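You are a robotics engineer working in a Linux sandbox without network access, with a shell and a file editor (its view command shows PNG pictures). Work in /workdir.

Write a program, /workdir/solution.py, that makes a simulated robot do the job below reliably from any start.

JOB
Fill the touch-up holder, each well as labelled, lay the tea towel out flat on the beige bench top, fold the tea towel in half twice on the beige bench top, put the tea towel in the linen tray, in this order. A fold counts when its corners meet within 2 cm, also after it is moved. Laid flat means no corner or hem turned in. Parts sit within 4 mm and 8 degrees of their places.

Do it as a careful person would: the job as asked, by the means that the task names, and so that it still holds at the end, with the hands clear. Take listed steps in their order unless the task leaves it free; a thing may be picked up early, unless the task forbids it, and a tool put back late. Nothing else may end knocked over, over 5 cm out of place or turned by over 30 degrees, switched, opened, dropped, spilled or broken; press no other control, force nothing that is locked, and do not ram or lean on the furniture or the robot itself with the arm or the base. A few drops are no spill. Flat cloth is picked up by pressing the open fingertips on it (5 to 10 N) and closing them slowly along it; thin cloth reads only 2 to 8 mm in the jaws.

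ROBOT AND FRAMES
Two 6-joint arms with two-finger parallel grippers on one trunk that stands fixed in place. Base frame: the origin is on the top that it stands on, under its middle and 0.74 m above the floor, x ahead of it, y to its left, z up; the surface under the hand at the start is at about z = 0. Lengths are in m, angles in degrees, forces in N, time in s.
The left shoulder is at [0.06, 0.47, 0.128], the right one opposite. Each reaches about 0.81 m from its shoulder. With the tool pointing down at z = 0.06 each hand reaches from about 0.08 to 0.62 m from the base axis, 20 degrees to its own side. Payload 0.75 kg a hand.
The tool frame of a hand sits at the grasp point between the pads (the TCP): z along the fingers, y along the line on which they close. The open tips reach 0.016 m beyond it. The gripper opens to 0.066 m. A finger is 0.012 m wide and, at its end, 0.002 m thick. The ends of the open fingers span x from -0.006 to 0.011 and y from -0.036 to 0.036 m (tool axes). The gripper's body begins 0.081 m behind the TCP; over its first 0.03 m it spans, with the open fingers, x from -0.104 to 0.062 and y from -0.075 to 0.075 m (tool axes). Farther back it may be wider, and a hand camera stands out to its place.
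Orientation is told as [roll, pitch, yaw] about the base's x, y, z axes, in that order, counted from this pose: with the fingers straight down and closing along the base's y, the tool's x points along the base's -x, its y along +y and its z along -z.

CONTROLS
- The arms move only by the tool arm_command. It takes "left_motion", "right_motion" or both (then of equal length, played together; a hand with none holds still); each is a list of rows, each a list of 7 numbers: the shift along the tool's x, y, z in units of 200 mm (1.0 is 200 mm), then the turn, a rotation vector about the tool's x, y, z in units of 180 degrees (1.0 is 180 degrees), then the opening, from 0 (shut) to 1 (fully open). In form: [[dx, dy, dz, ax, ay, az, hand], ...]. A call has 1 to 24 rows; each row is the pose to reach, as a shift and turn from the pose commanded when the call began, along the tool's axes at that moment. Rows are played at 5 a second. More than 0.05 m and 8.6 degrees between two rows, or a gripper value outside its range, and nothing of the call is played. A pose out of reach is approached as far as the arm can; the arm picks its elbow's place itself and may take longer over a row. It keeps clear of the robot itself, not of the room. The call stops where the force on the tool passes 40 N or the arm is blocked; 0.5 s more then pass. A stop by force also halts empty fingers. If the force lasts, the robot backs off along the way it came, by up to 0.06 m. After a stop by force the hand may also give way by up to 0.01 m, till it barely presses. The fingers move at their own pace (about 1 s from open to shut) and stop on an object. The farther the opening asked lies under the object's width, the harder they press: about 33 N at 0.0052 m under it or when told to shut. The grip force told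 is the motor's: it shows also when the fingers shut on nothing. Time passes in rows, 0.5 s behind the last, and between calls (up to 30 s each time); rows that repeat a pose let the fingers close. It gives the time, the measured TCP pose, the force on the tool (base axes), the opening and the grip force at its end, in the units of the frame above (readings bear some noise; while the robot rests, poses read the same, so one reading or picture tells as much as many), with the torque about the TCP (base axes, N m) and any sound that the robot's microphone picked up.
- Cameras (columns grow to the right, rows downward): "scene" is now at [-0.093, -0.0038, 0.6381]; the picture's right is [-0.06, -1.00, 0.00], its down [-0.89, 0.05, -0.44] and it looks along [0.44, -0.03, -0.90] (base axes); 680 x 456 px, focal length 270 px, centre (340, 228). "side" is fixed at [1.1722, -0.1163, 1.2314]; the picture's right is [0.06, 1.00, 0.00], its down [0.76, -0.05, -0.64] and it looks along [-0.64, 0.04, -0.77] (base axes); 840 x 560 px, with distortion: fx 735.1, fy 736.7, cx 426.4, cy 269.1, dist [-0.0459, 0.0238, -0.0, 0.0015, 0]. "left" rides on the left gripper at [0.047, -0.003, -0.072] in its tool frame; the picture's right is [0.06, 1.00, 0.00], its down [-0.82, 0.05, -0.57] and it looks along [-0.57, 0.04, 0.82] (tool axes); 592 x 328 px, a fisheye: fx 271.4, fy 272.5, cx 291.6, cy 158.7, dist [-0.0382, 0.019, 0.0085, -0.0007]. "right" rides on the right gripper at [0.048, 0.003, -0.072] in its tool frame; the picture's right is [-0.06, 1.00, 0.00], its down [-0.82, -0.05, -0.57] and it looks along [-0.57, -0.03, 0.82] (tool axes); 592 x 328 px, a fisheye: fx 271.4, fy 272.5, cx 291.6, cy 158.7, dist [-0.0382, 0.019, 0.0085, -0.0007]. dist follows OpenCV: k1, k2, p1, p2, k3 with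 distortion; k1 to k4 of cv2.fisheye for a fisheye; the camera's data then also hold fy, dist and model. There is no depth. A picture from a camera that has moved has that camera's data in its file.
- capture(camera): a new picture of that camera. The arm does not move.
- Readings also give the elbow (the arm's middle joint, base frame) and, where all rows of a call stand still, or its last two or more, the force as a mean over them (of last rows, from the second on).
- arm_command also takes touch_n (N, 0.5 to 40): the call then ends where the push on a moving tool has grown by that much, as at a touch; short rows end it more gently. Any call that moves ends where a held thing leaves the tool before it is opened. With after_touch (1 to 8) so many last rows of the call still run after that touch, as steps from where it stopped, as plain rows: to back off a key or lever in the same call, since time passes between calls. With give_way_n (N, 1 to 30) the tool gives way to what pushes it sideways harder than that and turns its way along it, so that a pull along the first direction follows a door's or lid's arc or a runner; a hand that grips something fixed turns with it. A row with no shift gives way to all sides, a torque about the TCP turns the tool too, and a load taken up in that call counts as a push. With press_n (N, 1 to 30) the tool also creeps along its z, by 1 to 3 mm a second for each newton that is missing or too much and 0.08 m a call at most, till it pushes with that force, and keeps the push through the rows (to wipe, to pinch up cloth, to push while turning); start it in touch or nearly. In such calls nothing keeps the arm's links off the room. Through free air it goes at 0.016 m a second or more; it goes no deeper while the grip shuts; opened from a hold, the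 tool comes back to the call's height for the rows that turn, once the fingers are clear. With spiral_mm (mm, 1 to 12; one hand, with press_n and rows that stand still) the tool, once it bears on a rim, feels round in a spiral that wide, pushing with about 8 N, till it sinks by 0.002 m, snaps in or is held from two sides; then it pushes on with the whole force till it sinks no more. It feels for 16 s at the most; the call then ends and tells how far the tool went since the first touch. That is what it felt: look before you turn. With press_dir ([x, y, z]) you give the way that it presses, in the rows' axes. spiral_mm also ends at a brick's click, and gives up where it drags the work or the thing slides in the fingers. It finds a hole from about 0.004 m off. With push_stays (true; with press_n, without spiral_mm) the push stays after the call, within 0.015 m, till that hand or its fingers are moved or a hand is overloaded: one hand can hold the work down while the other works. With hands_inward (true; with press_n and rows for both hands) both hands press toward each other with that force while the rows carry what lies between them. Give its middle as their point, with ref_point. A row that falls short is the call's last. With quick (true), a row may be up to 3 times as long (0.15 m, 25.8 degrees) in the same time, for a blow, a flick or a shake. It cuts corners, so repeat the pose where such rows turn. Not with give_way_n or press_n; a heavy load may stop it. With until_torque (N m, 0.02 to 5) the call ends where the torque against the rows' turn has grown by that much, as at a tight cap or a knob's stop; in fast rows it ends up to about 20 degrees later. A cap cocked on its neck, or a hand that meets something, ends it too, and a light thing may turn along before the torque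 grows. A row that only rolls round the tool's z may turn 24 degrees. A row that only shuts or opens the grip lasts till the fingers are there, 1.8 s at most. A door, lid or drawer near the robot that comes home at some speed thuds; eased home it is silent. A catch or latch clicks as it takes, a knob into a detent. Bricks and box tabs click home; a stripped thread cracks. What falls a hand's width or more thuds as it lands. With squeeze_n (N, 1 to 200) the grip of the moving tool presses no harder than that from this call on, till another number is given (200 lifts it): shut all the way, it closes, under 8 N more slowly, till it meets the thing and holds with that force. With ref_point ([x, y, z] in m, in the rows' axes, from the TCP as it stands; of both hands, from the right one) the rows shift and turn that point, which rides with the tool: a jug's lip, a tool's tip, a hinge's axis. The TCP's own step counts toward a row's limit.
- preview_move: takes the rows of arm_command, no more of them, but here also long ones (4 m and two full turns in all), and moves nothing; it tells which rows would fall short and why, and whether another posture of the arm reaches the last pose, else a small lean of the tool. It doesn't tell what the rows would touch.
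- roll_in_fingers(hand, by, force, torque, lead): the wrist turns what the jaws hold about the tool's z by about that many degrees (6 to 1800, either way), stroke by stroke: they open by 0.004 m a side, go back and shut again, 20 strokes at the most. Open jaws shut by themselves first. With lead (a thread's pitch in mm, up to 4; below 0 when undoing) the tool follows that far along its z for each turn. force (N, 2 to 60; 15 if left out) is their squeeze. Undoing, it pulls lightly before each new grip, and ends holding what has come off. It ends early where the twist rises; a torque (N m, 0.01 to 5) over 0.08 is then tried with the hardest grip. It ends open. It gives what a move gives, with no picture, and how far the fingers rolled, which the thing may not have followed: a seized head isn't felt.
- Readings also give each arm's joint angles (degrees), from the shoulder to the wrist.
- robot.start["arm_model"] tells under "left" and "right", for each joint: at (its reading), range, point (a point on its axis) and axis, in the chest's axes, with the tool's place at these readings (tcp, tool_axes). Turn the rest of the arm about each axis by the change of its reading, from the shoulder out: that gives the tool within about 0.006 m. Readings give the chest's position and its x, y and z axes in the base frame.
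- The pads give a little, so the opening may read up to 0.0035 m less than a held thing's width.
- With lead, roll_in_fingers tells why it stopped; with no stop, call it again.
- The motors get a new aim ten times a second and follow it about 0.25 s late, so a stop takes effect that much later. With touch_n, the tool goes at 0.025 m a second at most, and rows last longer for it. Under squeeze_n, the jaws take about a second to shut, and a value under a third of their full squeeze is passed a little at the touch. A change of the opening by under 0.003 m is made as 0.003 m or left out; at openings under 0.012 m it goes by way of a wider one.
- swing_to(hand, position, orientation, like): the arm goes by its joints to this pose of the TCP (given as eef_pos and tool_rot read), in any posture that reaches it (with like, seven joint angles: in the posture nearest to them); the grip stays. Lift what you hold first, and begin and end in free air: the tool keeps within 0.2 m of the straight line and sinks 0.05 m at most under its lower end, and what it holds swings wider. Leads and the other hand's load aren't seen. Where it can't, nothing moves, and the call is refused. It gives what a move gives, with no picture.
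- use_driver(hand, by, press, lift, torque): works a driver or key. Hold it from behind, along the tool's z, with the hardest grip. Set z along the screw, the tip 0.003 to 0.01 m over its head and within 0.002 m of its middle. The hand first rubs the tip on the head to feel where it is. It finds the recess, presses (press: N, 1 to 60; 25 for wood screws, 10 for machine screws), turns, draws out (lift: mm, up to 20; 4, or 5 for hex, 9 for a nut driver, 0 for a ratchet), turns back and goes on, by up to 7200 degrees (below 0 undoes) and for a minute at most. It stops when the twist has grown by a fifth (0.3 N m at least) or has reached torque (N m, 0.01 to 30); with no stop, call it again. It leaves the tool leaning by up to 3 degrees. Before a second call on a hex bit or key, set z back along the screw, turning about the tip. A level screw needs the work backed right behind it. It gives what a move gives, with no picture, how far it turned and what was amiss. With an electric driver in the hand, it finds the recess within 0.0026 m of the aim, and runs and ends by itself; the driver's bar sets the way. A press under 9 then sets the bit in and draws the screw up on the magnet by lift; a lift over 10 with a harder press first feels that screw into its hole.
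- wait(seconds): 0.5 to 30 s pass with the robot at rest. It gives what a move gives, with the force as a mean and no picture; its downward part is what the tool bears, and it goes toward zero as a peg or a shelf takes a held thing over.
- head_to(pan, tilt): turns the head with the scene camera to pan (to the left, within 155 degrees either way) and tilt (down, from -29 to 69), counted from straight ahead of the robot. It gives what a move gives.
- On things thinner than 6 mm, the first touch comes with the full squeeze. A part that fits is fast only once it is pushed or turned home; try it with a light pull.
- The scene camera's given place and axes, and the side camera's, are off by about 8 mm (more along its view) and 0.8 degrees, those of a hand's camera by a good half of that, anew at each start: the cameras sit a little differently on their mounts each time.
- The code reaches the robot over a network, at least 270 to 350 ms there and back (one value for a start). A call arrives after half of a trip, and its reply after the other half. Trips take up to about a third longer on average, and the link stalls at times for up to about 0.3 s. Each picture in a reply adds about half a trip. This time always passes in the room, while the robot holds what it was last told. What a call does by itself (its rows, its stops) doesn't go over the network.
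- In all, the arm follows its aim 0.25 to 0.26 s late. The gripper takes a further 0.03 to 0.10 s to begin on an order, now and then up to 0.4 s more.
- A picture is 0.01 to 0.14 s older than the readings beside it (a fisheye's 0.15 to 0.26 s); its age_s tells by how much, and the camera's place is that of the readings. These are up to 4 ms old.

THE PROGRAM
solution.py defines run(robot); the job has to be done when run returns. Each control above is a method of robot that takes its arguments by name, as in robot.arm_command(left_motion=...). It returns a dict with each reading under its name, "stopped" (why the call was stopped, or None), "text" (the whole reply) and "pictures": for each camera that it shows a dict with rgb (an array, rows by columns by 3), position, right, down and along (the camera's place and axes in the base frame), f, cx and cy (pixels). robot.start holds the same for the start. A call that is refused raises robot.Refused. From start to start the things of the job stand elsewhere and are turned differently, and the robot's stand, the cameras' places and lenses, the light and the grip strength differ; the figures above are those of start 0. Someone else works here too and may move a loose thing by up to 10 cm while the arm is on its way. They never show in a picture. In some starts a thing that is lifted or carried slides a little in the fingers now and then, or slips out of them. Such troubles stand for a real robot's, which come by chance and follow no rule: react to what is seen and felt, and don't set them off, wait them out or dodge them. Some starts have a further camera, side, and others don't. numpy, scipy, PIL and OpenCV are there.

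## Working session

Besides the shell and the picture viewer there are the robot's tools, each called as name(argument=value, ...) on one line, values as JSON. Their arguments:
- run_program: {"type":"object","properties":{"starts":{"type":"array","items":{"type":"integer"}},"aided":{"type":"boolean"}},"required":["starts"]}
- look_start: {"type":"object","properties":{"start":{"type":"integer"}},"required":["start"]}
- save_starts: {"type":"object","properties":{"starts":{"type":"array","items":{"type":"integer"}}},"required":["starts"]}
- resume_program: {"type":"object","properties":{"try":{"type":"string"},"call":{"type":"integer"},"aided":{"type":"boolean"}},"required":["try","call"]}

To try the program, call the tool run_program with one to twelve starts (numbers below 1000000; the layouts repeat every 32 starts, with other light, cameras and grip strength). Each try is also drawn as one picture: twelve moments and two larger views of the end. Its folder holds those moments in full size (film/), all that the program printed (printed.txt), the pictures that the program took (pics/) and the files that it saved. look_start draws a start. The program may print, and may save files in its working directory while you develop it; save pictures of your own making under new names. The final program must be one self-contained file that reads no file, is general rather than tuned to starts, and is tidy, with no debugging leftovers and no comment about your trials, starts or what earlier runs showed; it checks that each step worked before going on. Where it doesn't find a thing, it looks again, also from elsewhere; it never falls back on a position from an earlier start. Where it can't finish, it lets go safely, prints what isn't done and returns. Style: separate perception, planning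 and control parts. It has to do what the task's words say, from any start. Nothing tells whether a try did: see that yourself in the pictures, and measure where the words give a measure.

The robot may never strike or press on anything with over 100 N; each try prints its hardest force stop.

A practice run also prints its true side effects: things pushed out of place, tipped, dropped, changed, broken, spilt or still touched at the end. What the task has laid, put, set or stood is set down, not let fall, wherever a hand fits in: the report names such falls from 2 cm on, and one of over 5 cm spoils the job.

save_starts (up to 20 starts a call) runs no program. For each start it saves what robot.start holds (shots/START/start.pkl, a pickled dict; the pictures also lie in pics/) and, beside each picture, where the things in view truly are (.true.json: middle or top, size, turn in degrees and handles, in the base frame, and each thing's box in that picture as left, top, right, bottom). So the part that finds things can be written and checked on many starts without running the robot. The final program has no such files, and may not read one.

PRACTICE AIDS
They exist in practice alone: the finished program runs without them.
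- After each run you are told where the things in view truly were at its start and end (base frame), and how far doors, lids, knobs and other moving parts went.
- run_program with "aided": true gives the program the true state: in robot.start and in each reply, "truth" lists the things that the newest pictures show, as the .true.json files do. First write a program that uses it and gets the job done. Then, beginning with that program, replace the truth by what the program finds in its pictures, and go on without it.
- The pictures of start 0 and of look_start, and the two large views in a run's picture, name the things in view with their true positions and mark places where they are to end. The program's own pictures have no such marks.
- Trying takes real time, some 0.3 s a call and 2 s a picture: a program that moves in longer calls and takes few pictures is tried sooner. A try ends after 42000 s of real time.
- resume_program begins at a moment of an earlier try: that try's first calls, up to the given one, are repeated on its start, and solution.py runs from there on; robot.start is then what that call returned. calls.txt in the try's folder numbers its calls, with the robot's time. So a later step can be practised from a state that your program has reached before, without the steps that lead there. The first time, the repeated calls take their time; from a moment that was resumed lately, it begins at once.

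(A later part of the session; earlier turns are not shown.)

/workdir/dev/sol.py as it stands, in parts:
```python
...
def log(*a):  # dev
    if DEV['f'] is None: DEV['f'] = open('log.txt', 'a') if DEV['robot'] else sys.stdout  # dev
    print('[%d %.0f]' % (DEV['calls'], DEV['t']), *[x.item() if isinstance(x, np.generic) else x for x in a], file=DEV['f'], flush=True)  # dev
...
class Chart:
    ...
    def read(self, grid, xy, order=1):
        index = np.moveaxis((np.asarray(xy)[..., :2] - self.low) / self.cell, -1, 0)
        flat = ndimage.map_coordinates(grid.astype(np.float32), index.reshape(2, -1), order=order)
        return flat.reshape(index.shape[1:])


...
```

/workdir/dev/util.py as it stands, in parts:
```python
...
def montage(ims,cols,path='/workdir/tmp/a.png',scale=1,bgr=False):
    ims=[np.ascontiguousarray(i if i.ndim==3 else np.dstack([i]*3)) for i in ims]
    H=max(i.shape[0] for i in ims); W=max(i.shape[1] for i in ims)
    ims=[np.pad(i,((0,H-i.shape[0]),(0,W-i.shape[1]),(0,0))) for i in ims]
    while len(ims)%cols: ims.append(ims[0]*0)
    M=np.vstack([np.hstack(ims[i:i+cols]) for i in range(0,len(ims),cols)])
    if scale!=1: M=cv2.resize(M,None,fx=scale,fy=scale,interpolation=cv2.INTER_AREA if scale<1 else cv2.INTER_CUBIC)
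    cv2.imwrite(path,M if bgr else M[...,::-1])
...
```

run_program(starts=[32,33,34,36,37,38,39,40,41,43,52,54], aided=true)

```text
start 32: the program ran to its end; ended at 445 s after 253 calls; force stops 0; side effects: tk towel is still touched; picture: runs/085_start32/film.png
truly, at the start (base frame, m): cleaner bottle middle [0.035, 0.133, 0.053], turned -175.0 degrees; swab tube middle [0.122, 0.154, 0.043], turned -133.0 degrees; cavity paint pot middle [0.221, 0.215, 0.03], turned 92.0 degrees; primer pot middle [0.304, 0.379, 0.03], turned -76.0 degrees; thinner bottle middle [0.389, 0.181, 0.04], turned 47.0 degrees; polish jar middle [0.181, 0.385, 0.028], turned 116.0 degrees; grease pot middle [0.268, 0.461, 0.028], turned -78.0 degrees; brush tube middle [0.024, 0.278, 0.043], turned 170.0 degrees; sanding paste pot middle [0.326, 0.313, 0.028], turned -26.0 degrees; tea towel middle [0.434, -0.061, 0.021], its own corners [[0.446, -0.108, 0.002], [0.314, -0.132, 0.01], [0.495, 0.01, 0.03], [0.559, -0.116, 0.001]], 22% lying open; beige bench top top [0.26, -0.02, 0.0], turned 90.0 degrees; tray top [0.41, -0.415, 0.004], turned 90.0 degrees; touch-up holder middle [0.475, 0.32, 0.016], turned 90.0 degrees
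truly, at the end (base frame, m): cleaner bottle middle [0.035, 0.133, 0.053], turned -175.0 degrees; swab tube middle [0.122, 0.154, 0.043], turned -133.0 degrees; cavity paint pot middle [0.221, 0.215, 0.03], turned 92.0 degrees; primer pot middle [0.304, 0.379, 0.03], turned -76.0 degrees; thinner bottle middle [0.389, 0.181, 0.04], turned 47.0 degrees; polish jar middle [0.181, 0.385, 0.028], turned 116.0 degrees; grease pot middle [0.268, 0.461, 0.028], turned -78.0 degrees; brush tube middle [0.024, 0.278, 0.043], turned 170.0 degrees; sanding paste pot middle [0.326, 0.313, 0.028], turned -26.0 degrees; tea towel middle [0.218, -0.089, 0.469], its own corners [[0.158, -0.058, 0.478], [0.227, -0.126, 0.667], [0.241, -0.145, 0.332], [0.224, -0.037, 0.224]], 13% lying open; beige bench top top [0.26, -0.02, 0.0], turned 90.0 degrees; tray top [0.41, -0.415, 0.004], turned 90.0 degrees; touch-up holder middle [0.475, 0.32, 0.016], turned 90.0 degrees

start 33: the program ran to its end; ended at 460 s after 249 calls; force stops 0; side effects: tk towel is still touched; picture: runs/085_start33/film.png
truly, at the start (base frame, m): cleaner bottle middle [0.158, 0.025, 0.053], turned -20.0 degrees; swab tube middle [0.302, 0.436, 0.043], turned -116.0 degrees; cavity paint pot middle [0.189, 0.243, 0.03], turned -140.0 degrees; primer pot middle [0.376, 0.397, 0.03], turned -157.0 degrees; thinner bottle middle [0.1, 0.2, 0.04], turned -73.0 degrees; polish jar middle [0.222, 0.158, 0.028], turned 37.0 degrees; grease pot middle [0.351, 0.324, 0.028], turned 8.0 degrees; brush tube middle [0.161, 0.152, 0.043], turned -79.0 degrees; sanding paste pot middle [0.178, 0.322, 0.028], turned -154.0 degrees; tea towel middle [0.381, -0.07, 0.023], its own corners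 [[0.383, -0.117, 0.001], [0.267, -0.142, 0.011], [0.434, -0.037, 0.022], [0.501, -0.119, 0.001]], 22% lying open; beige bench top top [0.26, -0.07, 0.0], turned 90.0 degrees; tray top [0.41, -0.465, 0.004], turned 90.0 degrees; touch-up holder middle [0.475, 0.27, 0.016], turned 90.0 degrees
truly, at the end (base frame, m): cleaner bottle middle [0.158, 0.025, 0.053], turned -20.0 degrees; swab tube middle [0.302, 0.436, 0.043], turned -116.0 degrees; cavity paint pot middle [0.189, 0.243, 0.03], turned -140.0 degrees; primer pot middle [0.376, 0.397, 0.03], turned -157.0 degrees; thinner bottle middle [0.1, 0.2, 0.04], turned -73.0 degrees; polish jar middle [0.222, 0.158, 0.028], turned 37.0 degrees; grease pot middle [0.351, 0.324, 0.028], turned 8.0 degrees; brush tube middle [0.161, 0.152, 0.043], turned -79.0 degrees; sanding paste pot middle [0.178, 0.322, 0.028], turned -154.0 degrees; tea towel middle [0.329, 0.113, 0.151], its own corners [[0.374, 0.164, 0.001], [0.329, 0.072, 0.001], [0.318, 0.137, 0.156], [0.331, 0.144, 0.38]], 15% lying open; beige bench top top [0.26, -0.07, 0.0], turned 90.0 degrees; tray top [0.41, -0.465, 0.004], turned 90.0 degrees; linen tray middle [0.41, -0.465, 0.015], turned 90.0 degrees; touch-up holder middle [0.475, 0.27, 0.016], turned 90.0 degrees

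start 34: the program ran to its end; ended at 461 s after 268 calls; force stops 0; side effects: tk towel is still touched; picture: runs/085_start34/film.png
truly, at the start (base frame, m): cleaner bottle middle [0.193, 0.06, 0.053], turned -90.0 degrees; swab tube middle [0.182, 0.135, 0.043], turned -122.0 degrees; cavity paint pot middle [0.179, 0.342, 0.03], turned 178.0 degrees; primer pot middle [0.212, 0.27, 0.03], turned -30.0 degrees; thinner bottle middle [0.328, 0.12, 0.04], turned 62.0 degrees; polish jar middle [0.098, 0.262, 0.028], turned -127.0 degrees; grease pot middle [0.365, 0.402, 0.028], turned -123.0 degrees; brush tube middle [0.093, 0.329, 0.043], turned 162.0 degrees; sanding paste pot middle [0.027, 0.192, 0.028], turned 155.0 degrees; tea towel middle [0.38, -0.105, 0.023], its own corners [[0.368, -0.131, 0.001], [0.259, -0.165, 0.023], [0.376, -0.051, 0.001], [0.447, -0.143, 0.018]], 22% lying open; beige bench top top [0.26, -0.07, 0.0], turned 90.0 degrees; tray top [0.41, -0.465, 0.004], turned 90.0 degrees; touch-up holder middle [0.475, 0.27, 0.016], turned 90.0 degrees
truly, at the end (base frame, m): cleaner bottle middle [0.193, 0.06, 0.053], turned -90.0 degrees; swab tube middle [0.182, 0.135, 0.043], turned -122.0 degrees; cavity paint pot middle [0.179, 0.342, 0.03], turned 178.0 degrees; primer pot middle [0.212, 0.27, 0.03], turned -30.0 degrees; thinner bottle middle [0.328, 0.12, 0.04], turned 62.0 degrees; polish jar middle [0.098, 0.262, 0.028], turned -127.0 degrees; grease pot middle [0.365, 0.402, 0.028], turned -123.0 degrees; brush tube middle [0.093, 0.329, 0.043], turned 162.0 degrees; sanding paste pot middle [0.027, 0.192, 0.028], turned 155.0 degrees; tea towel middle [0.238, 0.076, 0.452], its own corners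 [[0.208, 0.072, 0.287], [0.281, 0.069, 0.211], [0.209, 0.117, 0.451], [0.231, 0.106, 0.648]], 16% lying open; beige bench top top [0.26, -0.07, 0.0], turned 90.0 degrees; tray top [0.41, -0.465, 0.004], turned 90.0 degrees; touch-up holder middle [0.475, 0.27, 0.016], turned 90.0 degrees; linen tray middle [0.41, -0.465, 0.015], turned 90.0 degrees

start 36: the program ran to its end; ended at 451 s after 261 calls; force stops 0; side effects: tk towel is still touched; picture: runs/085_start36/film.png
truly, at the start (base frame, m): cleaner bottle middle [0.008, 0.17, 0.053], turned 158.0 degrees; swab tube middle [0.282, 0.316, 0.043], turned -105.0 degrees; cavity paint pot middle [0.232, 0.186, 0.03], turned 63.0 degrees; primer pot middle [0.127, 0.177, 0.03], turned 26.0 degrees; thinner bottle middle [0.001, 0.243, 0.04], turned -125.0 degrees; polish jar middle [0.157, 0.246, 0.028], turned -24.0 degrees; grease pot middle [0.183, 0.332, 0.028], turned 124.0 degrees; brush tube middle [0.287, 0.401, 0.043], turned -156.0 degrees; sanding paste pot middle [0.252, 0.121, 0.028], turned 142.0 degrees; tea towel middle [0.357, -0.031, 0.021], its own corners [[0.348, -0.075, 0.001], [0.274, -0.137, 0.011], [0.374, 0.029, 0.001], [0.479, -0.057, 0.004]], 25% lying open; beige bench top top [0.21, -0.02, 0.0], turned 90.0 degrees; tray top [0.36, -0.415, 0.004], turned 90.0 degrees; touch-up holder middle [0.425, 0.32, 0.016], turned 90.0 degrees
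truly, at the end (base frame, m): cleaner bottle middle [0.008, 0.17, 0.053], turned 158.0 degrees; swab tube middle [0.282, 0.316, 0.043], turned -105.0 degrees; cavity paint pot middle [0.232, 0.186, 0.03], turned 63.0 degrees; primer pot middle [0.127, 0.177, 0.03], turned 26.0 degrees; thinner bottle middle [0.001, 0.243, 0.04], turned -125.0 degrees; polish jar middle [0.157, 0.246, 0.028], turned -24.0 degrees; grease pot middle [0.183, 0.332, 0.028], turned 124.0 degrees; brush tube middle [0.287, 0.401, 0.043], turned -156.0 degrees; sanding paste pot middle [0.252, 0.121, 0.028], turned 142.0 degrees; tea towel middle [0.339, 0.135, 0.135], its own corners [[0.291, 0.186, 0.001], [0.374, 0.025, 0.001], [0.313, 0.192, 0.144], [0.341, 0.168, 0.35]], 18% lying open; beige bench top top [0.21, -0.02, 0.0], turned 90.0 degrees; tray top [0.36, -0.415, 0.004], turned 90.0 degrees; touch-up holder middle [0.425, 0.32, 0.016], turned 90.0 degrees; linen tray middle [0.36, -0.415, 0.015], turned 90.0 degrees

start 37: the program ran to its end; ended at 464 s after 260 calls; force stops 0; side effects: tk towel is still touched; picture: runs/085_start37/film.png
truly, at the start (base frame, m): cleaner bottle middle [0.265, 0.239, 0.053], turned -168.0 degrees; swab tube middle [0.37, 0.133, 0.043], turned -118.0 degrees; cavity paint pot middle [0.185, 0.39, 0.03], turned -130.0 degrees; primer pot middle [0.161, 0.203, 0.03], turned 80.0 degrees; thinner bottle middle [0.29, 0.44, 0.04], turned 102.0 degrees; polish jar middle [0.396, 0.464, 0.028], turned 33.0 degrees; grease pot middle [0.107, 0.23, 0.028], turned 76.0 degrees; brush tube middle [0.179, -0.008, 0.043], turned 44.0 degrees; sanding paste pot middle [0.322, 0.331, 0.028], turned -79.0 degrees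; tea towel middle [0.433, -0.066, 0.023], its own corners [[0.423, -0.116, 0.001], [0.322, -0.143, 0.014], [0.436, -0.033, 0.001], [0.556, -0.102, 0.005]], 24% lying open; beige bench top top [0.26, -0.07, 0.0], turned 90.0 degrees; tray top [0.41, -0.465, 0.004], turned 90.0 degrees; touch-up holder middle [0.475, 0.27, 0.016], turned 90.0 degrees
truly, at the end (base frame, m): cleaner bottle middle [0.265, 0.239, 0.053], turned -168.0 degrees; swab tube middle [0.42, 0.163, 0.014], turned 88.0 degrees; cavity paint pot middle [0.185, 0.39, 0.03], turned -130.0 degrees; primer pot middle [0.161, 0.203, 0.03], turned 80.0 degrees; thinner bottle middle [0.29, 0.44, 0.04], turned 102.0 degrees; polish jar middle [0.396, 0.464, 0.028], turned 33.0 degrees; grease pot middle [0.107, 0.23, 0.028], turned 76.0 degrees; brush tube middle [0.179, -0.008, 0.043], turned 44.0 degrees; sanding paste pot middle [0.322, 0.331, 0.028], turned -79.0 degrees; tea towel middle [0.335, 0.05, 0.169], its own corners [[0.293, 0.119, 0.044], [0.351, 0.006, 0.001], [0.342, 0.057, 0.126], [0.337, 0.098, 0.376]], 16% lying open; beige bench top top [0.26, -0.07, 0.0], turned 90.0 degrees; tray top [0.41, -0.465, 0.004], turned 90.0 degrees; linen tray middle [0.41, -0.465, 0.015], turned 90.0 degrees; touch-up holder middle [0.475, 0.27, 0.016], turned 90.0 degrees

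start 38: the program ran to its end; ended at 435 s after 259 calls; force stops 0; side effects: tk towel is still touched; picture: runs/085_start38/film.png
truly, at the start (base frame, m): cleaner bottle middle [0.166, 0.2, 0.053], turned 84.0 degrees; swab tube middle [0.026, 0.322, 0.043], turned -158.0 degrees; cavity paint pot middle [0.213, 0.382, 0.03], turned 27.0 degrees; primer pot middle [0.274, 0.161, 0.03], turned 171.0 degrees; thinner bottle middle [0.231, 0.074, 0.04], turned -110.0 degrees; polish jar middle [0.317, 0.379, 0.028], turned 93.0 degrees; grease pot middle [0.115, 0.053, 0.028], turned 139.0 degrees; brush tube middle [0.086, 0.175, 0.043], turned 164.0 degrees; sanding paste pot middle [0.102, -0.012, 0.028], turned -157.0 degrees; tea towel middle [0.348, -0.09, 0.021], its own corners [[0.335, -0.162, 0.001], [0.218, -0.16, 0.018], [0.372, -0.019, 0.001], [0.457, -0.139, 0.005]], 25% lying open; beige bench top top [0.21, -0.12, 0.0], turned 90.0 degrees; tray top [0.36, -0.515, 0.004], turned 90.0 degrees; touch-up holder middle [0.425, 0.22, 0.016], turned 90.0 degrees; linen tray middle [0.36, -0.515, 0.015], turned 90.0 degrees
truly, at the end (base frame, m): cleaner bottle middle [0.166, 0.2, 0.053], turned 84.0 degrees; swab tube middle [0.026, 0.322, 0.043], turned -158.0 degrees; cavity paint pot middle [0.213, 0.382, 0.03], turned 27.0 degrees; primer pot middle [0.274, 0.161, 0.03], turned 171.0 degrees; thinner bottle middle [0.231, 0.075, 0.04], turned -110.0 degrees; polish jar middle [0.317, 0.379, 0.028], turned 93.0 degrees; grease pot middle [0.115, 0.053, 0.028], turned 139.0 degrees; brush tube middle [0.086, 0.175, 0.043], turned 164.0 degrees; sanding paste pot middle [0.102, -0.012, 0.028], turned -157.0 degrees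; tea towel middle [0.324, 0.03, 0.141], its own corners [[0.285, -0.071, 0.016], [0.382, 0.016, 0.002], [0.33, 0.059, 0.095], [0.329, 0.066, 0.352]], 14% lying open; beige bench top top [0.21, -0.12, 0.0], turned 90.0 degrees; tray top [0.36, -0.515, 0.004], turned 90.0 degrees; touch-up holder middle [0.425, 0.22, 0.016], turned 90.0 degrees; linen tray middle [0.36, -0.515, 0.015], turned 90.0 degrees

start 39: the program ran to its end; ended at 452 s after 260 calls; force stops 0; side effects: tk towel is still touched; picture: runs/085_start39/film.png
truly, at the start (base frame, m): cleaner bottle middle [0.293, 0.388, 0.053], turned -68.0 degrees; swab tube middle [0.101, 0.235, 0.043], turned 93.0 degrees; cavity paint pot middle [0.083, 0.155, 0.03], turned -70.0 degrees; primer pot middle [0.203, 0.013, 0.03], turned -70.0 degrees; thinner bottle middle [0.215, 0.396, 0.04], turned -59.0 degrees; polish jar middle [0.25, 0.205, 0.028], turned 74.0 degrees; grease pot middle [0.235, 0.129, 0.028], turned 59.0 degrees; brush tube middle [0.244, 0.271, 0.043], turned 21.0 degrees; sanding paste pot middle [0.325, 0.039, 0.028], turned -9.0 degrees; tea towel middle [0.472, -0.05, 0.021], its own corners [[0.459, -0.111, 0.001], [0.347, -0.127, 0.012], [0.517, 0.038, 0.001], [0.585, -0.092, 0.008]], 26% lying open; beige bench top top [0.26, -0.07, 0.0], turned 90.0 degrees; tray top [0.41, -0.465, 0.004], turned 90.0 degrees; touch-up holder middle [0.475, 0.27, 0.016], turned 90.0 degrees; linen tray middle [0.41, -0.465, 0.015], turned 90.0 degrees
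truly, at the end (base frame, m): cleaner bottle middle [0.293, 0.388, 0.053], turned -68.0 degrees; swab tube middle [0.101, 0.235, 0.043], turned 93.0 degrees; cavity paint pot middle [0.083, 0.155, 0.03], turned -70.0 degrees; primer pot middle [0.203, 0.013, 0.03], turned -70.0 degrees; thinner bottle middle [0.215, 0.396, 0.04], turned -59.0 degrees; polish jar middle [0.25, 0.205, 0.028], turned 74.0 degrees; grease pot middle [0.235, 0.129, 0.028], turned 59.0 degrees; brush tube middle [0.244, 0.271, 0.043], turned 21.0 degrees; sanding paste pot middle [0.324, 0.039, 0.028], turned -9.0 degrees; tea towel middle [0.251, 0.084, 0.48], its own corners [[0.272, 0.135, 0.354], [0.24, 0.02, 0.237], [0.26, 0.042, 0.465], [0.216, 0.147, 0.665]], 16% lying open; beige bench top top [0.26, -0.07, 0.0], turned 90.0 degrees; tray top [0.41, -0.465, 0.004], turned 90.0 degrees

start 40: the program ran to its end; ended at 443 s after 246 calls; force stops 0; side effects: tk towel is still touched; picture: runs/085_start40/film.png
truly, at the start (base frame, m): cleaner bottle middle [0.243, 0.323, 0.053], turned -36.0 degrees; swab tube middle [0.128, 0.139, 0.043], turned 99.0 degrees; cavity paint pot middle [0.117, 0.065, 0.03], turned 96.0 degrees; primer pot middle [0.285, 0.392, 0.03], turned -152.0 degrees; thinner bottle middle [0.264, 0.249, 0.04], turned -107.0 degrees; polish jar middle [0.044, 0.3, 0.028], turned -55.0 degrees; grease pot middle [0.206, 0.132, 0.028], turned 176.0 degrees; brush tube middle [0.19, 0.264, 0.043], turned -178.0 degrees; sanding paste pot middle [0.122, 0.195, 0.028], turned 120.0 degrees; tea towel middle [0.323, -0.058, 0.024], its own corners [[0.309, -0.084, 0.001], [0.191, -0.098, 0.014], [0.359, 0.021, 0.001], [0.413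, -0.126, 0.001]], 21% lying open; beige bench top top [0.21, -0.12, 0.0], turned 90.0 degrees; tray top [0.36, -0.515, 0.004], turned 90.0 degrees; touch-up holder middle [0.425, 0.22, 0.016], turned 90.0 degrees
truly, at the end (base frame, m): cleaner bottle middle [0.243, 0.323, 0.053], turned -36.0 degrees; swab tube middle [0.128, 0.139, 0.043], turned 99.0 degrees; cavity paint pot middle [0.117, 0.065, 0.03], turned 96.0 degrees; primer pot middle [0.285, 0.392, 0.03], turned -152.0 degrees; thinner bottle middle [0.264, 0.249, 0.04], turned -107.0 degrees; polish jar middle [0.044, 0.3, 0.028], turned -55.0 degrees; grease pot middle [0.206, 0.132, 0.028], turned 176.0 degrees; brush tube middle [0.19, 0.264, 0.043], turned -178.0 degrees; sanding paste pot middle [0.122, 0.195, 0.028], turned 120.0 degrees; tea towel middle [0.21, -0.084, 0.465], its own corners [[0.256, -0.084, 0.48], [0.216, -0.085, 0.66], [0.197, -0.098, 0.295], [0.186, -0.064, 0.221]], 13% lying open; beige bench top top [0.21, -0.12, 0.0], turned 90.0 degrees; tray top [0.36, -0.515, 0.004], turned 90.0 degrees; touch-up holder middle [0.425, 0.22, 0.016], turned 90.0 degrees

start 41: the program ran to its end; ended at 432 s after 246 calls; force stops 0; side effects: tk towel is still touched; picture: runs/085_start41/film.png
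truly, at the start (base frame, m): cleaner bottle middle [0.091, 0.073, 0.053], turned 141.0 degrees; swab tube middle [0.074, 0.334, 0.043], turned 128.0 degrees; cavity paint pot middle [0.425, 0.112, 0.03], turned -153.0 degrees; primer pot middle [0.296, -0.014, 0.03], turned -115.0 degrees; thinner bottle middle [0.224, 0.413, 0.04], turned 46.0 degrees; polish jar middle [0.047, 0.162, 0.028], turned 143.0 degrees; grease pot middle [0.152, 0.224, 0.028], turned 68.0 degrees; brush tube middle [0.258, 0.205, 0.043], turned 160.0 degrees; sanding paste pot middle [0.225, 0.356, 0.028], turned 80.0 degrees; tea towel middle [0.454, -0.046, 0.021], its own corners [[0.408, -0.074, 0.001], [0.323, -0.093, 0.008], [0.502, 0.012, 0.001], [0.548, -0.118, 0.001]], 24% lying open; beige bench top top [0.26, -0.07, 0.0], turned 90.0 degrees; tray top [0.41, -0.465, 0.004], turned 90.0 degrees; touch-up holder middle [0.475, 0.27, 0.016], turned 90.0 degrees
truly, at the end (base frame, m): cleaner bottle middle [0.091, 0.073, 0.053], turned 141.0 degrees; swab tube middle [0.074, 0.334, 0.043], turned 128.0 degrees; cavity paint pot middle [0.425, 0.112, 0.03], turned -153.0 degrees; primer pot middle [0.304, 0.032, 0.016], turned 168.0 degrees; thinner bottle middle [0.224, 0.413, 0.04], turned 46.0 degrees; polish jar middle [0.047, 0.162, 0.028], turned 143.0 degrees; grease pot middle [0.152, 0.224, 0.028], turned 68.0 degrees; brush tube middle [0.258, 0.205, 0.043], turned 160.0 degrees; sanding paste pot middle [0.225, 0.356, 0.028], turned 80.0 degrees; tea towel middle [0.226, 0.082, 0.482], its own corners [[0.238, 0.088, 0.328], [0.264, 0.03, 0.247], [0.234, 0.06, 0.461], [0.202, 0.128, 0.646]], 14% lying open; beige bench top top [0.26, -0.07, 0.0], turned 90.0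 degrees; tray top [0.41, -0.465, 0.004], turned 90.0 degrees; linen tray middle [0.41, -0.465, 0.015], turned 90.0 degrees

start 43: the program ran to its end; ended at 461 s after 270 calls; force stops 0; side effects: tk towel is still touched; picture: runs/085_start43/film.png
truly, at the start (base frame, m): cleaner bottle middle [0.226, 0.046, 0.053], turned -74.0 degrees; swab tube middle [0.318, 0.048, 0.043], turned -103.0 degrees; cavity paint pot middle [0.371, 0.443, 0.03], turned 55.0 degrees; primer pot middle [0.212, 0.264, 0.03], turned 75.0 degrees; thinner bottle middle [0.102, 0.218, 0.04], turned 26.0 degrees; polish jar middle [0.222, 0.116, 0.028], turned -90.0 degrees; grease pot middle [0.267, 0.311, 0.028], turned 8.0 degrees; brush tube middle [0.328, 0.34, 0.043], turned 47.0 degrees; sanding paste pot middle [0.053, 0.324, 0.028], turned -57.0 degrees; tea towel middle [0.39, -0.061, 0.024], its own corners [[0.363, -0.093, 0.001], [0.305, -0.163, 0.017], [0.39, 0.015, 0.001], [0.512, -0.039, 0.002]], 22% lying open; beige bench top top [0.26, -0.07, 0.0], turned 90.0 degrees; tray top [0.41, -0.465, 0.004], turned 90.0 degrees; touch-up holder middle [0.475, 0.27, 0.016], turned 90.0 degrees
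truly, at the end (base frame, m): cleaner bottle middle [0.226, 0.046, 0.053], turned -74.0 degrees; swab tube middle [0.372, 0.158, 0.014], turned 63.0 degrees; cavity paint pot middle [0.371, 0.443, 0.03], turned 55.0 degrees; primer pot middle [0.212, 0.264, 0.03], turned 75.0 degrees; thinner bottle middle [0.102, 0.218, 0.04], turned 26.0 degrees; polish jar middle [0.222, 0.116, 0.028], turned -90.0 degrees; grease pot middle [0.267, 0.311, 0.028], turned 8.0 degrees; brush tube middle [0.328, 0.34, 0.043], turned 47.0 degrees; sanding paste pot middle [0.053, 0.324, 0.028], turned -57.0 degrees; tea towel middle [0.204, 0.096, 0.433], its own corners [[0.2, 0.065, 0.273], [0.246, 0.122, 0.182], [0.155, 0.096, 0.466], [0.199, 0.135, 0.675]], 14% lying open; beige bench top top [0.26, -0.07, 0.0], turned 90.0 degrees; tray top [0.41, -0.465, 0.004], turned 90.0 degrees; touch-up holder middle [0.475, 0.27, 0.016], turned 90.0 degrees

start 52: the program ran to its end; ended at 434 s after 257 calls; force stops 0; side effects: tk towel is still touched; picture: runs/085_start52/film.png
truly, at the start (base frame, m): cleaner bottle middle [0.229, 0.176, 0.053], turned 149.0 degrees; swab tube middle [0.251, 0.392, 0.043], turned 112.0 degrees; cavity paint pot middle [0.315, 0.199, 0.03], turned 28.0 degrees; primer pot middle [0.125, 0.118, 0.03], turned -12.0 degrees; thinner bottle middle [0.325, 0.019, 0.04], turned 84.0 degrees; polish jar middle [0.235, 0.291, 0.028], turned -87.0 degrees; grease pot middle [0.252, 0.096, 0.028], turned -82.0 degrees; brush tube middle [0.162, 0.262, 0.043], turned -3.0 degrees; sanding paste pot middle [0.224, -0.067, 0.028], turned -47.0 degrees; tea towel middle [0.412, -0.126, 0.024], its own corners [[0.411,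 -0.148, 0.001], [0.327, -0.228, 0.012], [0.433, -0.075, 0.001], [0.529, -0.139, 0.001]], 22% lying open; beige bench top top [0.26, -0.12, 0.0], turned 90.0 degrees; tray top [0.41, -0.515, 0.004], turned 90.0 degrees; touch-up holder middle [0.475, 0.22, 0.016], turned 90.0 degrees; linen tray middle [0.41, -0.515, 0.015], turned 90.0 degrees
truly, at the end (base frame, m): cleaner bottle middle [0.229, 0.176, 0.053], turned 149.0 degrees; swab tube middle [0.251, 0.392, 0.043], turned 112.0 degrees; cavity paint pot middle [0.315, 0.199, 0.03], turned 28.0 degrees; primer pot middle [0.125, 0.118, 0.03], turned -12.0 degrees; thinner bottle middle [0.325, 0.019, 0.04], turned 84.0 degrees; polish jar middle [0.235, 0.291, 0.028], turned -87.0 degrees; grease pot middle [0.252, 0.096, 0.028], turned -82.0 degrees; brush tube middle [0.162, 0.262, 0.043], turned -3.0 degrees; sanding paste pot middle [0.224, -0.067, 0.028], turned -47.0 degrees; tea towel middle [0.242, -0.118, 0.429], its own corners [[0.236, -0.13, 0.424], [0.206, -0.109, 0.677], [0.196, -0.076, 0.286], [0.298, -0.145, 0.182]], 15% lying open; beige bench top top [0.26, -0.12, 0.0], turned 90.0 degrees; tray top [0.41, -0.515, 0.004], turned 90.0 degrees; touch-up holder middle [0.475, 0.22, 0.016], turned 90.0 degrees

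start 54: the program ran to its end; ended at 465 s after 266 calls; force stops 0; side effects: tk towel is still touched; picture: runs/085_start54/film.png
truly, at the start (base frame, m): cleaner bottle middle [0.315, 0.308, 0.053], turned 142.0 degrees; swab tube middle [0.332, 0.387, 0.043], turned 175.0 degrees; cavity paint pot middle [0.183, 0.333, 0.03], turned 35.0 degrees; primer pot middle [0.173, 0.235, 0.03], turned -60.0 degrees; thinner bottle middle [0.266, 0.44, 0.04], turned 174.0 degrees; polish jar middle [0.232, 0.149, 0.028], turned 36.0 degrees; grease pot middle [0.355, 0.454, 0.028], turned 56.0 degrees; brush tube middle [0.051, 0.164, 0.043], turned -69.0 degrees; sanding paste pot middle [0.304, 0.091, 0.028], turned 62.0 degrees; tea towel middle [0.339, -0.054, 0.026], its own corners [[0.329, -0.081, 0.001], [0.229, -0.118, 0.013], [0.335, 0.022, 0.001], [0.467, -0.094, 0.006]], 19% lying open; beige bench top top [0.26, -0.07, 0.0], turned 90.0 degrees; tray top [0.41, -0.465, 0.004], turned 90.0 degrees; touch-up holder middle [0.475, 0.27, 0.016], turned 90.0 degrees
truly, at the end (base frame, m): cleaner bottle middle [0.315, 0.308, 0.053], turned 142.0 degrees; swab tube middle [0.332, 0.387, 0.043], turned 175.0 degrees; cavity paint pot middle [0.183, 0.333, 0.03], turned 35.0 degrees; primer pot middle [0.173, 0.235, 0.03], turned -60.0 degrees; thinner bottle middle [0.266, 0.44, 0.04], turned 174.0 degrees; polish jar middle [0.232, 0.149, 0.028], turned 36.0 degrees; grease pot middle [0.355, 0.454, 0.028], turned 56.0 degrees; brush tube middle [0.051, 0.164, 0.043], turned -69.0 degrees; sanding paste pot middle [0.304, 0.091, 0.028], turned 62.0 degrees; tea towel middle [0.325, 0.061, 0.142], its own corners [[0.327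, 0.187, 0.019], [0.235, -0.005, 0.001], [0.279, 0.078, 0.136], [0.324, 0.088, 0.398]], 19% lying open; beige bench top top [0.26, -0.07, 0.0], turned 90.0 degrees; tray top [0.41, -0.465, 0.004], turned 90.0 degrees; linen tray middle [0.41, -0.465, 0.015], turned 90.0 degrees; touch-up holder middle [0.475, 0.27, 0.016], turned 90.0 degrees
```

```bash
cd /workdir && cat > dev/t94.py <<'EOF'
import glob,re,sys,numpy as np
T=[]
for d in sorted(glob.glob('/workdir/runs/'+sys.argv[1])):
    for l in open(d+'/log.txt'):
        if ' TRY ' in l: t=eval(l.split(' TRY ')[1]); t['run']=d; t['ok']=t['gap2']>0.0009; T.append(t)
if __name__=='__main__':
    print(len(T),np.mean([t['ok'] for t in T]))
    for k in ('stage','side','extra','depth','rows'):
        print(k,{v:'%d/%d'%(sum(t['ok'] for t in T if t[k]==v),sum(t[k]==v for t in T)) for v in sorted({t[k] for t in T})})
    for t in T:
        if not t['ok']: print(t['run'][-2:],t['n'],t['side'][0],t['extra'],t['depth'],t['rows'],'mv',t['moved'],'open',t['open'],'shut',t['shut'],'back',t['back'],t['gap']*1000,t['gap2']*1000)
    print(sorted(round(t['gap2']*1000,1) for t in T if t['ok']))
EOF
python3 dev/t94.py '085*'
```

```text
116 0.8275862068965517
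stage {0: '30/39', 1: '35/38', 2: '27/35', 3: '4/4'}
side {'left': '57/74', 'right': '39/42'}
extra {0.0: '50/65', 0.012: '46/51'}
depth {-0.004: '57/64', 0.012: '39/52'}
rows {1: '57/67', 10: '39/49'}
32 103 l 0.0 0.012 10 mv [-1, 0, 1] open [18, 6, -33] shut [9, 6, -67] back [3, 4, -71] 0.0 0.0
32 144 r 0.0 -0.004 10 mv [-3, -2, 3] open [20, 11, 5] shut [26, 13, 17] back [49, 15, 62] 0.0 0.0
32 225 l 0.012 0.012 10 mv [-4, -8, 6] open [30, 3, -31] shut [18, 4, -26] back [19, 4, -26] 0.0 0.0
32 245 l 0.0 0.012 1 mv [-1, 1, 1] open [21, 10, -23] shut [11, 3, -24] back [12, 2, -25] 0.0 0.0
33 87 l 0.012 0.012 1 mv [-29, -21, -32] open [6, -12, -53] shut [-4, 4, -36] back [-3, 2, -37] 0.8 0.8
36 103 l 0.0 0.012 10 mv [-4, -7, 3] open [31, 4, -25] shut [24, 7, -23] back [23, 7, -23] 0.0 0.0
36 229 l 0.012 0.012 1 mv [-16, -7, -18] open [34, -7, -49] shut [32, 2, -32] back [32, 1, -32] 0.0 0.0
37 171 r 0.0 0.012 1 mv [-1, -4, -8] open [26, 11, -7] shut [22, -4, -11] back [23, -5, -12] 0.6 0.6
38 63 l 0.0 0.012 1 mv [-7, -11, 0] open [17, 3, -7] shut [17, -3, -30] back [17, -3, -30] 0.4 0.4
38 83 l 0.012 0.012 10 mv [-16, -19, -7] open [20, -13, -13] shut [17, -4, -11] back [17, -4, -10] 0.4 0.4
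38 166 r 0.0 -0.004 1 mv [-1, 3, -1] open [21, -9, -5] shut [7, 3, -3] back [7, 3, -4] 0.0 0.0
39 187 l 0.0 0.012 10 mv [0, -4, -4] open [21, 12, -22] shut [22, 2, -17] back [22, 1, -17] 0.4 0.4
40 113 l 0.0 -0.004 1 mv [0, 0, 1] open [15, -20, -3] shut [7, -2, -3] back [7, -1, -3] 0.4 0.4
41 87 l 0.0 0.012 1 mv [-1, -3, 12] open [14, -5, -13] shut [10, -6, -24] back [10, -6, -24] 0.0 0.0
41 189 l 0.0 -0.004 10 mv [-1, -4, 3] open [21, -8, -5] shut [14, -7, -26] back [14, -7, -25] 0.0 0.0
52 67 l 0.0 -0.004 1 mv [-1, 0, 1] open [14, -2, 1] shut [10, -5, 6] back [10, -5, 6] 0.8 0.8
52 193 l 0.0 -0.004 10 mv [0, 2, -1] open [26, -14, -1] shut [20, -6, -13] back [19, -5, -13] 0.0 0.0
52 243 l 0.0 0.012 1 mv [0, 2, 0] open [27, -9, -2] shut [23, -2, -10] back [23, -2, -11] 0.7 0.7
54 84 l 0.0 0.012 10 mv [-9, -4, -36] open [24, -4, -31] shut [21, -5, -19] back [22, -5, -19] 0.0 0.0
54 234 l 0.012 -0.004 10 mv [0, 14, 10] open [33, -11, 14] shut [36, -31, 8] back [60, -26, 53] 0.0 0.0
[1.0, 1.1, 1.2, 1.3, 1.3, 1.3, 1.3, 1.5, 1.5, 1.5, 1.5, 1.5, 1.5, 1.5, 1.5, 1.5, 1.5, 1.6, 1.6, 1.6, 1.6, 1.6, 1.6, 1.6, 1.6, 1.6, 1.6, 1.7, 1.7, 1.7, 1.7, 1.7, 1.8, 1.8, 1.8, 1.8, 1.8, 1.8, 1.8, 1.8, 1.8, 1.8, 1.8, 1.8, 1.8, 1.8, 1.8, 1.8, 1.8, 1.8, 1.8, 1.8, 1.8, 1.8, 1.8, 1.8, 1.8, 1.8, 1.8, 1.8, 1.9, 1.9, 1.9, 1.9, 1.9, 1.9, 1.9, 1.9, 1.9, 1.9, 1.9, 1.9, 1.9, 1.9, 1.9, 1.9, 1.9, 1.9, 1.9, 1.9, 1.9, 1.9, 2.0, 2.0, 2.0, 2.0, 2.0, 2.0, 2.0, 2.0, 2.0, 2.2, 2.2, 2.2, 2.3, 6.8]
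```

```bash
cd /workdir && for s in 33 37 38 43; do echo == $s; grep -B3 -A1 "TROUBLE the towel slipped" runs/084_start$s/log.txt | cut -c1-190; done; cd dev; python3 - <<'EOF'
import sys; sys.argv=['','085*']
exec(open('t94.py').read().split("if __name__")[0])
for e in (0,0.012):
  for d in (-0.004,0.012):
    for r in (1,10):
        S=[t for t in T if (t['extra'],t['depth'],t['rows'])==(e,d,r)]; print(e,d,r,sum(t['ok'] for t in S),len(S),'shut x',np.percentile([t['shut'][0] for t in S],[0,50,100]),'z',np.percentile([t['shut'][2] for t in S],[0,50,100]))
import cv2
from util import montage
ims=[]
for t in [t for t in T if not t['ok']][:8]+[t for t in T if t['ok']][:2]:
    for n,k in ((t['n'],'open'),(t['n']+3,'shut')):
        im=cv2.imread(glob.glob(t['run']+'/v%04d_c_%s.jpg'%(n,k))[0])[:280,120:470].copy(); cv2.putText(im,'%s %d %s %.1f'%(t['run'][-2:],n,t['shut'],t['gap']*1000),(3,14),0,0.45,(0,255,255),1); ims.append(cv2.resize(im,None,fx=0.8,fy=0.8))
montage(ims,4,bgr=True)
EOF
```

```text
== 33
[281 475] caught TRUE [[312, 71, 307], [177, 153, 226], [274, 145, 452], [238, 134, 704]] 01 178 32 255 03 409 12 246 02 167 13 482 open 0.14 top 0.708
[281 475]   CAUGHT right 0.002 span 0.429 corner in tool [22. -2. 25.] holder [376. 453. 229.  45.]
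[283 480] spread TRUE [[358, -215, 155], [335, -305, 349], [377, 51, 139], [341, 98, 404]] 01 215 32 272 03 400 12 415 02 267 13 407 open 0.27 top 0.404
[284 484] TROUBLE the towel slipped out of the fingers
[285 484] trouble TRUE [[672, -218, 117], [654, -308, 317], [663, 48, 95], [639, 107, 354]] 01 220 32 267 03 404 12 420 02 267 13 417 open 0.28 top 0.354
== 37
[387 693]    level right 0.57/0.29/7 at [ 0.1973 -0.2782  0.0024]
[390 700]   TAKE right Pinch(inset=0.035, gap=0.05, press=6) gap 0.0045 lean 0
[394 710]    stopped: stopped in row 2 (left hand): the held thing left the tool; the commanded pose is now the measured one
[394 710] TROUBLE the towel slipped out of the fingers
[395 710] trouble TRUE [[301, -280, 138], [378, -275, 320], [303, -239, 1], [336, -241, 1]] 01 198 32 33 03 147 12 330 02 143 13 324 open 0.13 top 0.343
--
[517 955]      lay [648. 102. 199.] [ 652. -294.  201.] want z 200 0.001 0.0019
[518 958]      lay [648. 102. 101.] [ 649. -294.   98.] want z 100 0.001 0.0019
[519 960]      lay [551. 105.  75.] [ 552. -297.   60.] want z 75 0.001 0.0019
[520 963] TROUBLE the towel slipped out of the fingers
[521 963] trouble TRUE [[375, 128, 75], [585, 12, 3], [380, -313, 91], [612, -190, 4]] 01 250 32 277 03 403 12 394 02 441 13 204 open 0.51 top 0.101
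== 38
[451 789]    level right -0.50/-0.76/10 0.08/1.72/5 -0.03/0.50/8 at [ 0.3889 -0.2103  0.0026]
[454 795]   TAKE right Pinch(inset=0.035, gap=0.05, press=6) gap 0.0023 lean 0
[459 805]    stopped: stopped in row 2 (left hand): the held thing left the tool; the commanded pose is now the measured one
[459 805] TROUBLE the towel slipped out of the fingers
[460 805] trouble TRUE [[373, -434, 104], [367, -326, 319], [252, -254, 1], [312, -268, 1]] 01 241 32 62 03 205 12 346 02 240 13 328 open 0.18 top 0.34
== 43
[351 566]    catch miss [-1. -0.  2.]
[354 570] caught TRUE [[215, 75, 289], [297, 63, 202], [215, 144, 429], [230, 123, 668]] 01 120 32 240 03 382 12 255 02 156 13 475 open 0.17 top 0.682
[354 570]   CAUGHT right 0.0016 span 0.448 corner in tool [ 24.   8. -31.] holder [382. 473. 245.  21.]
[355 574] TROUBLE the towel slipped out of the fingers
[356 574] trouble TRUE [[267, -204, 143], [328, -311, 407], [324, 10, 146], [331, 140, 384]] 01 291 32 271 03 425 12 414 02 221 13 452 open 0.29 top 0.408
0 -0.004 1 14 17 shut x [ 7. 21. 34.] z [-31.   9.  29.]
0 -0.004 10 18 21 shut x [ 2. 19. 30.] z [-33.   2.  44.]
0 0.012 1 12 17 shut x [ 5. 24. 33.] z [-41. -21.  14.]
0 0.012 10 6 10 shut x [ 9. 24. 33.] z [-67. -17.  12.]
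0.012 -0.004 1 18 18 shut x [17.  32.5 46. ] z [-36.  -3.  23.]
0.012 -0.004 10 7 8 shut x [32.  37.5 44. ] z [-45.   -9.5  21. ]
0.012 0.012 1 13 15 shut x [-4. 34. 44.] z [-50.  -8.  26.]
0.012 0.012 10 8 10 shut x [17.  35.5 51. ] z [-48.   -9.5  14. ]
```

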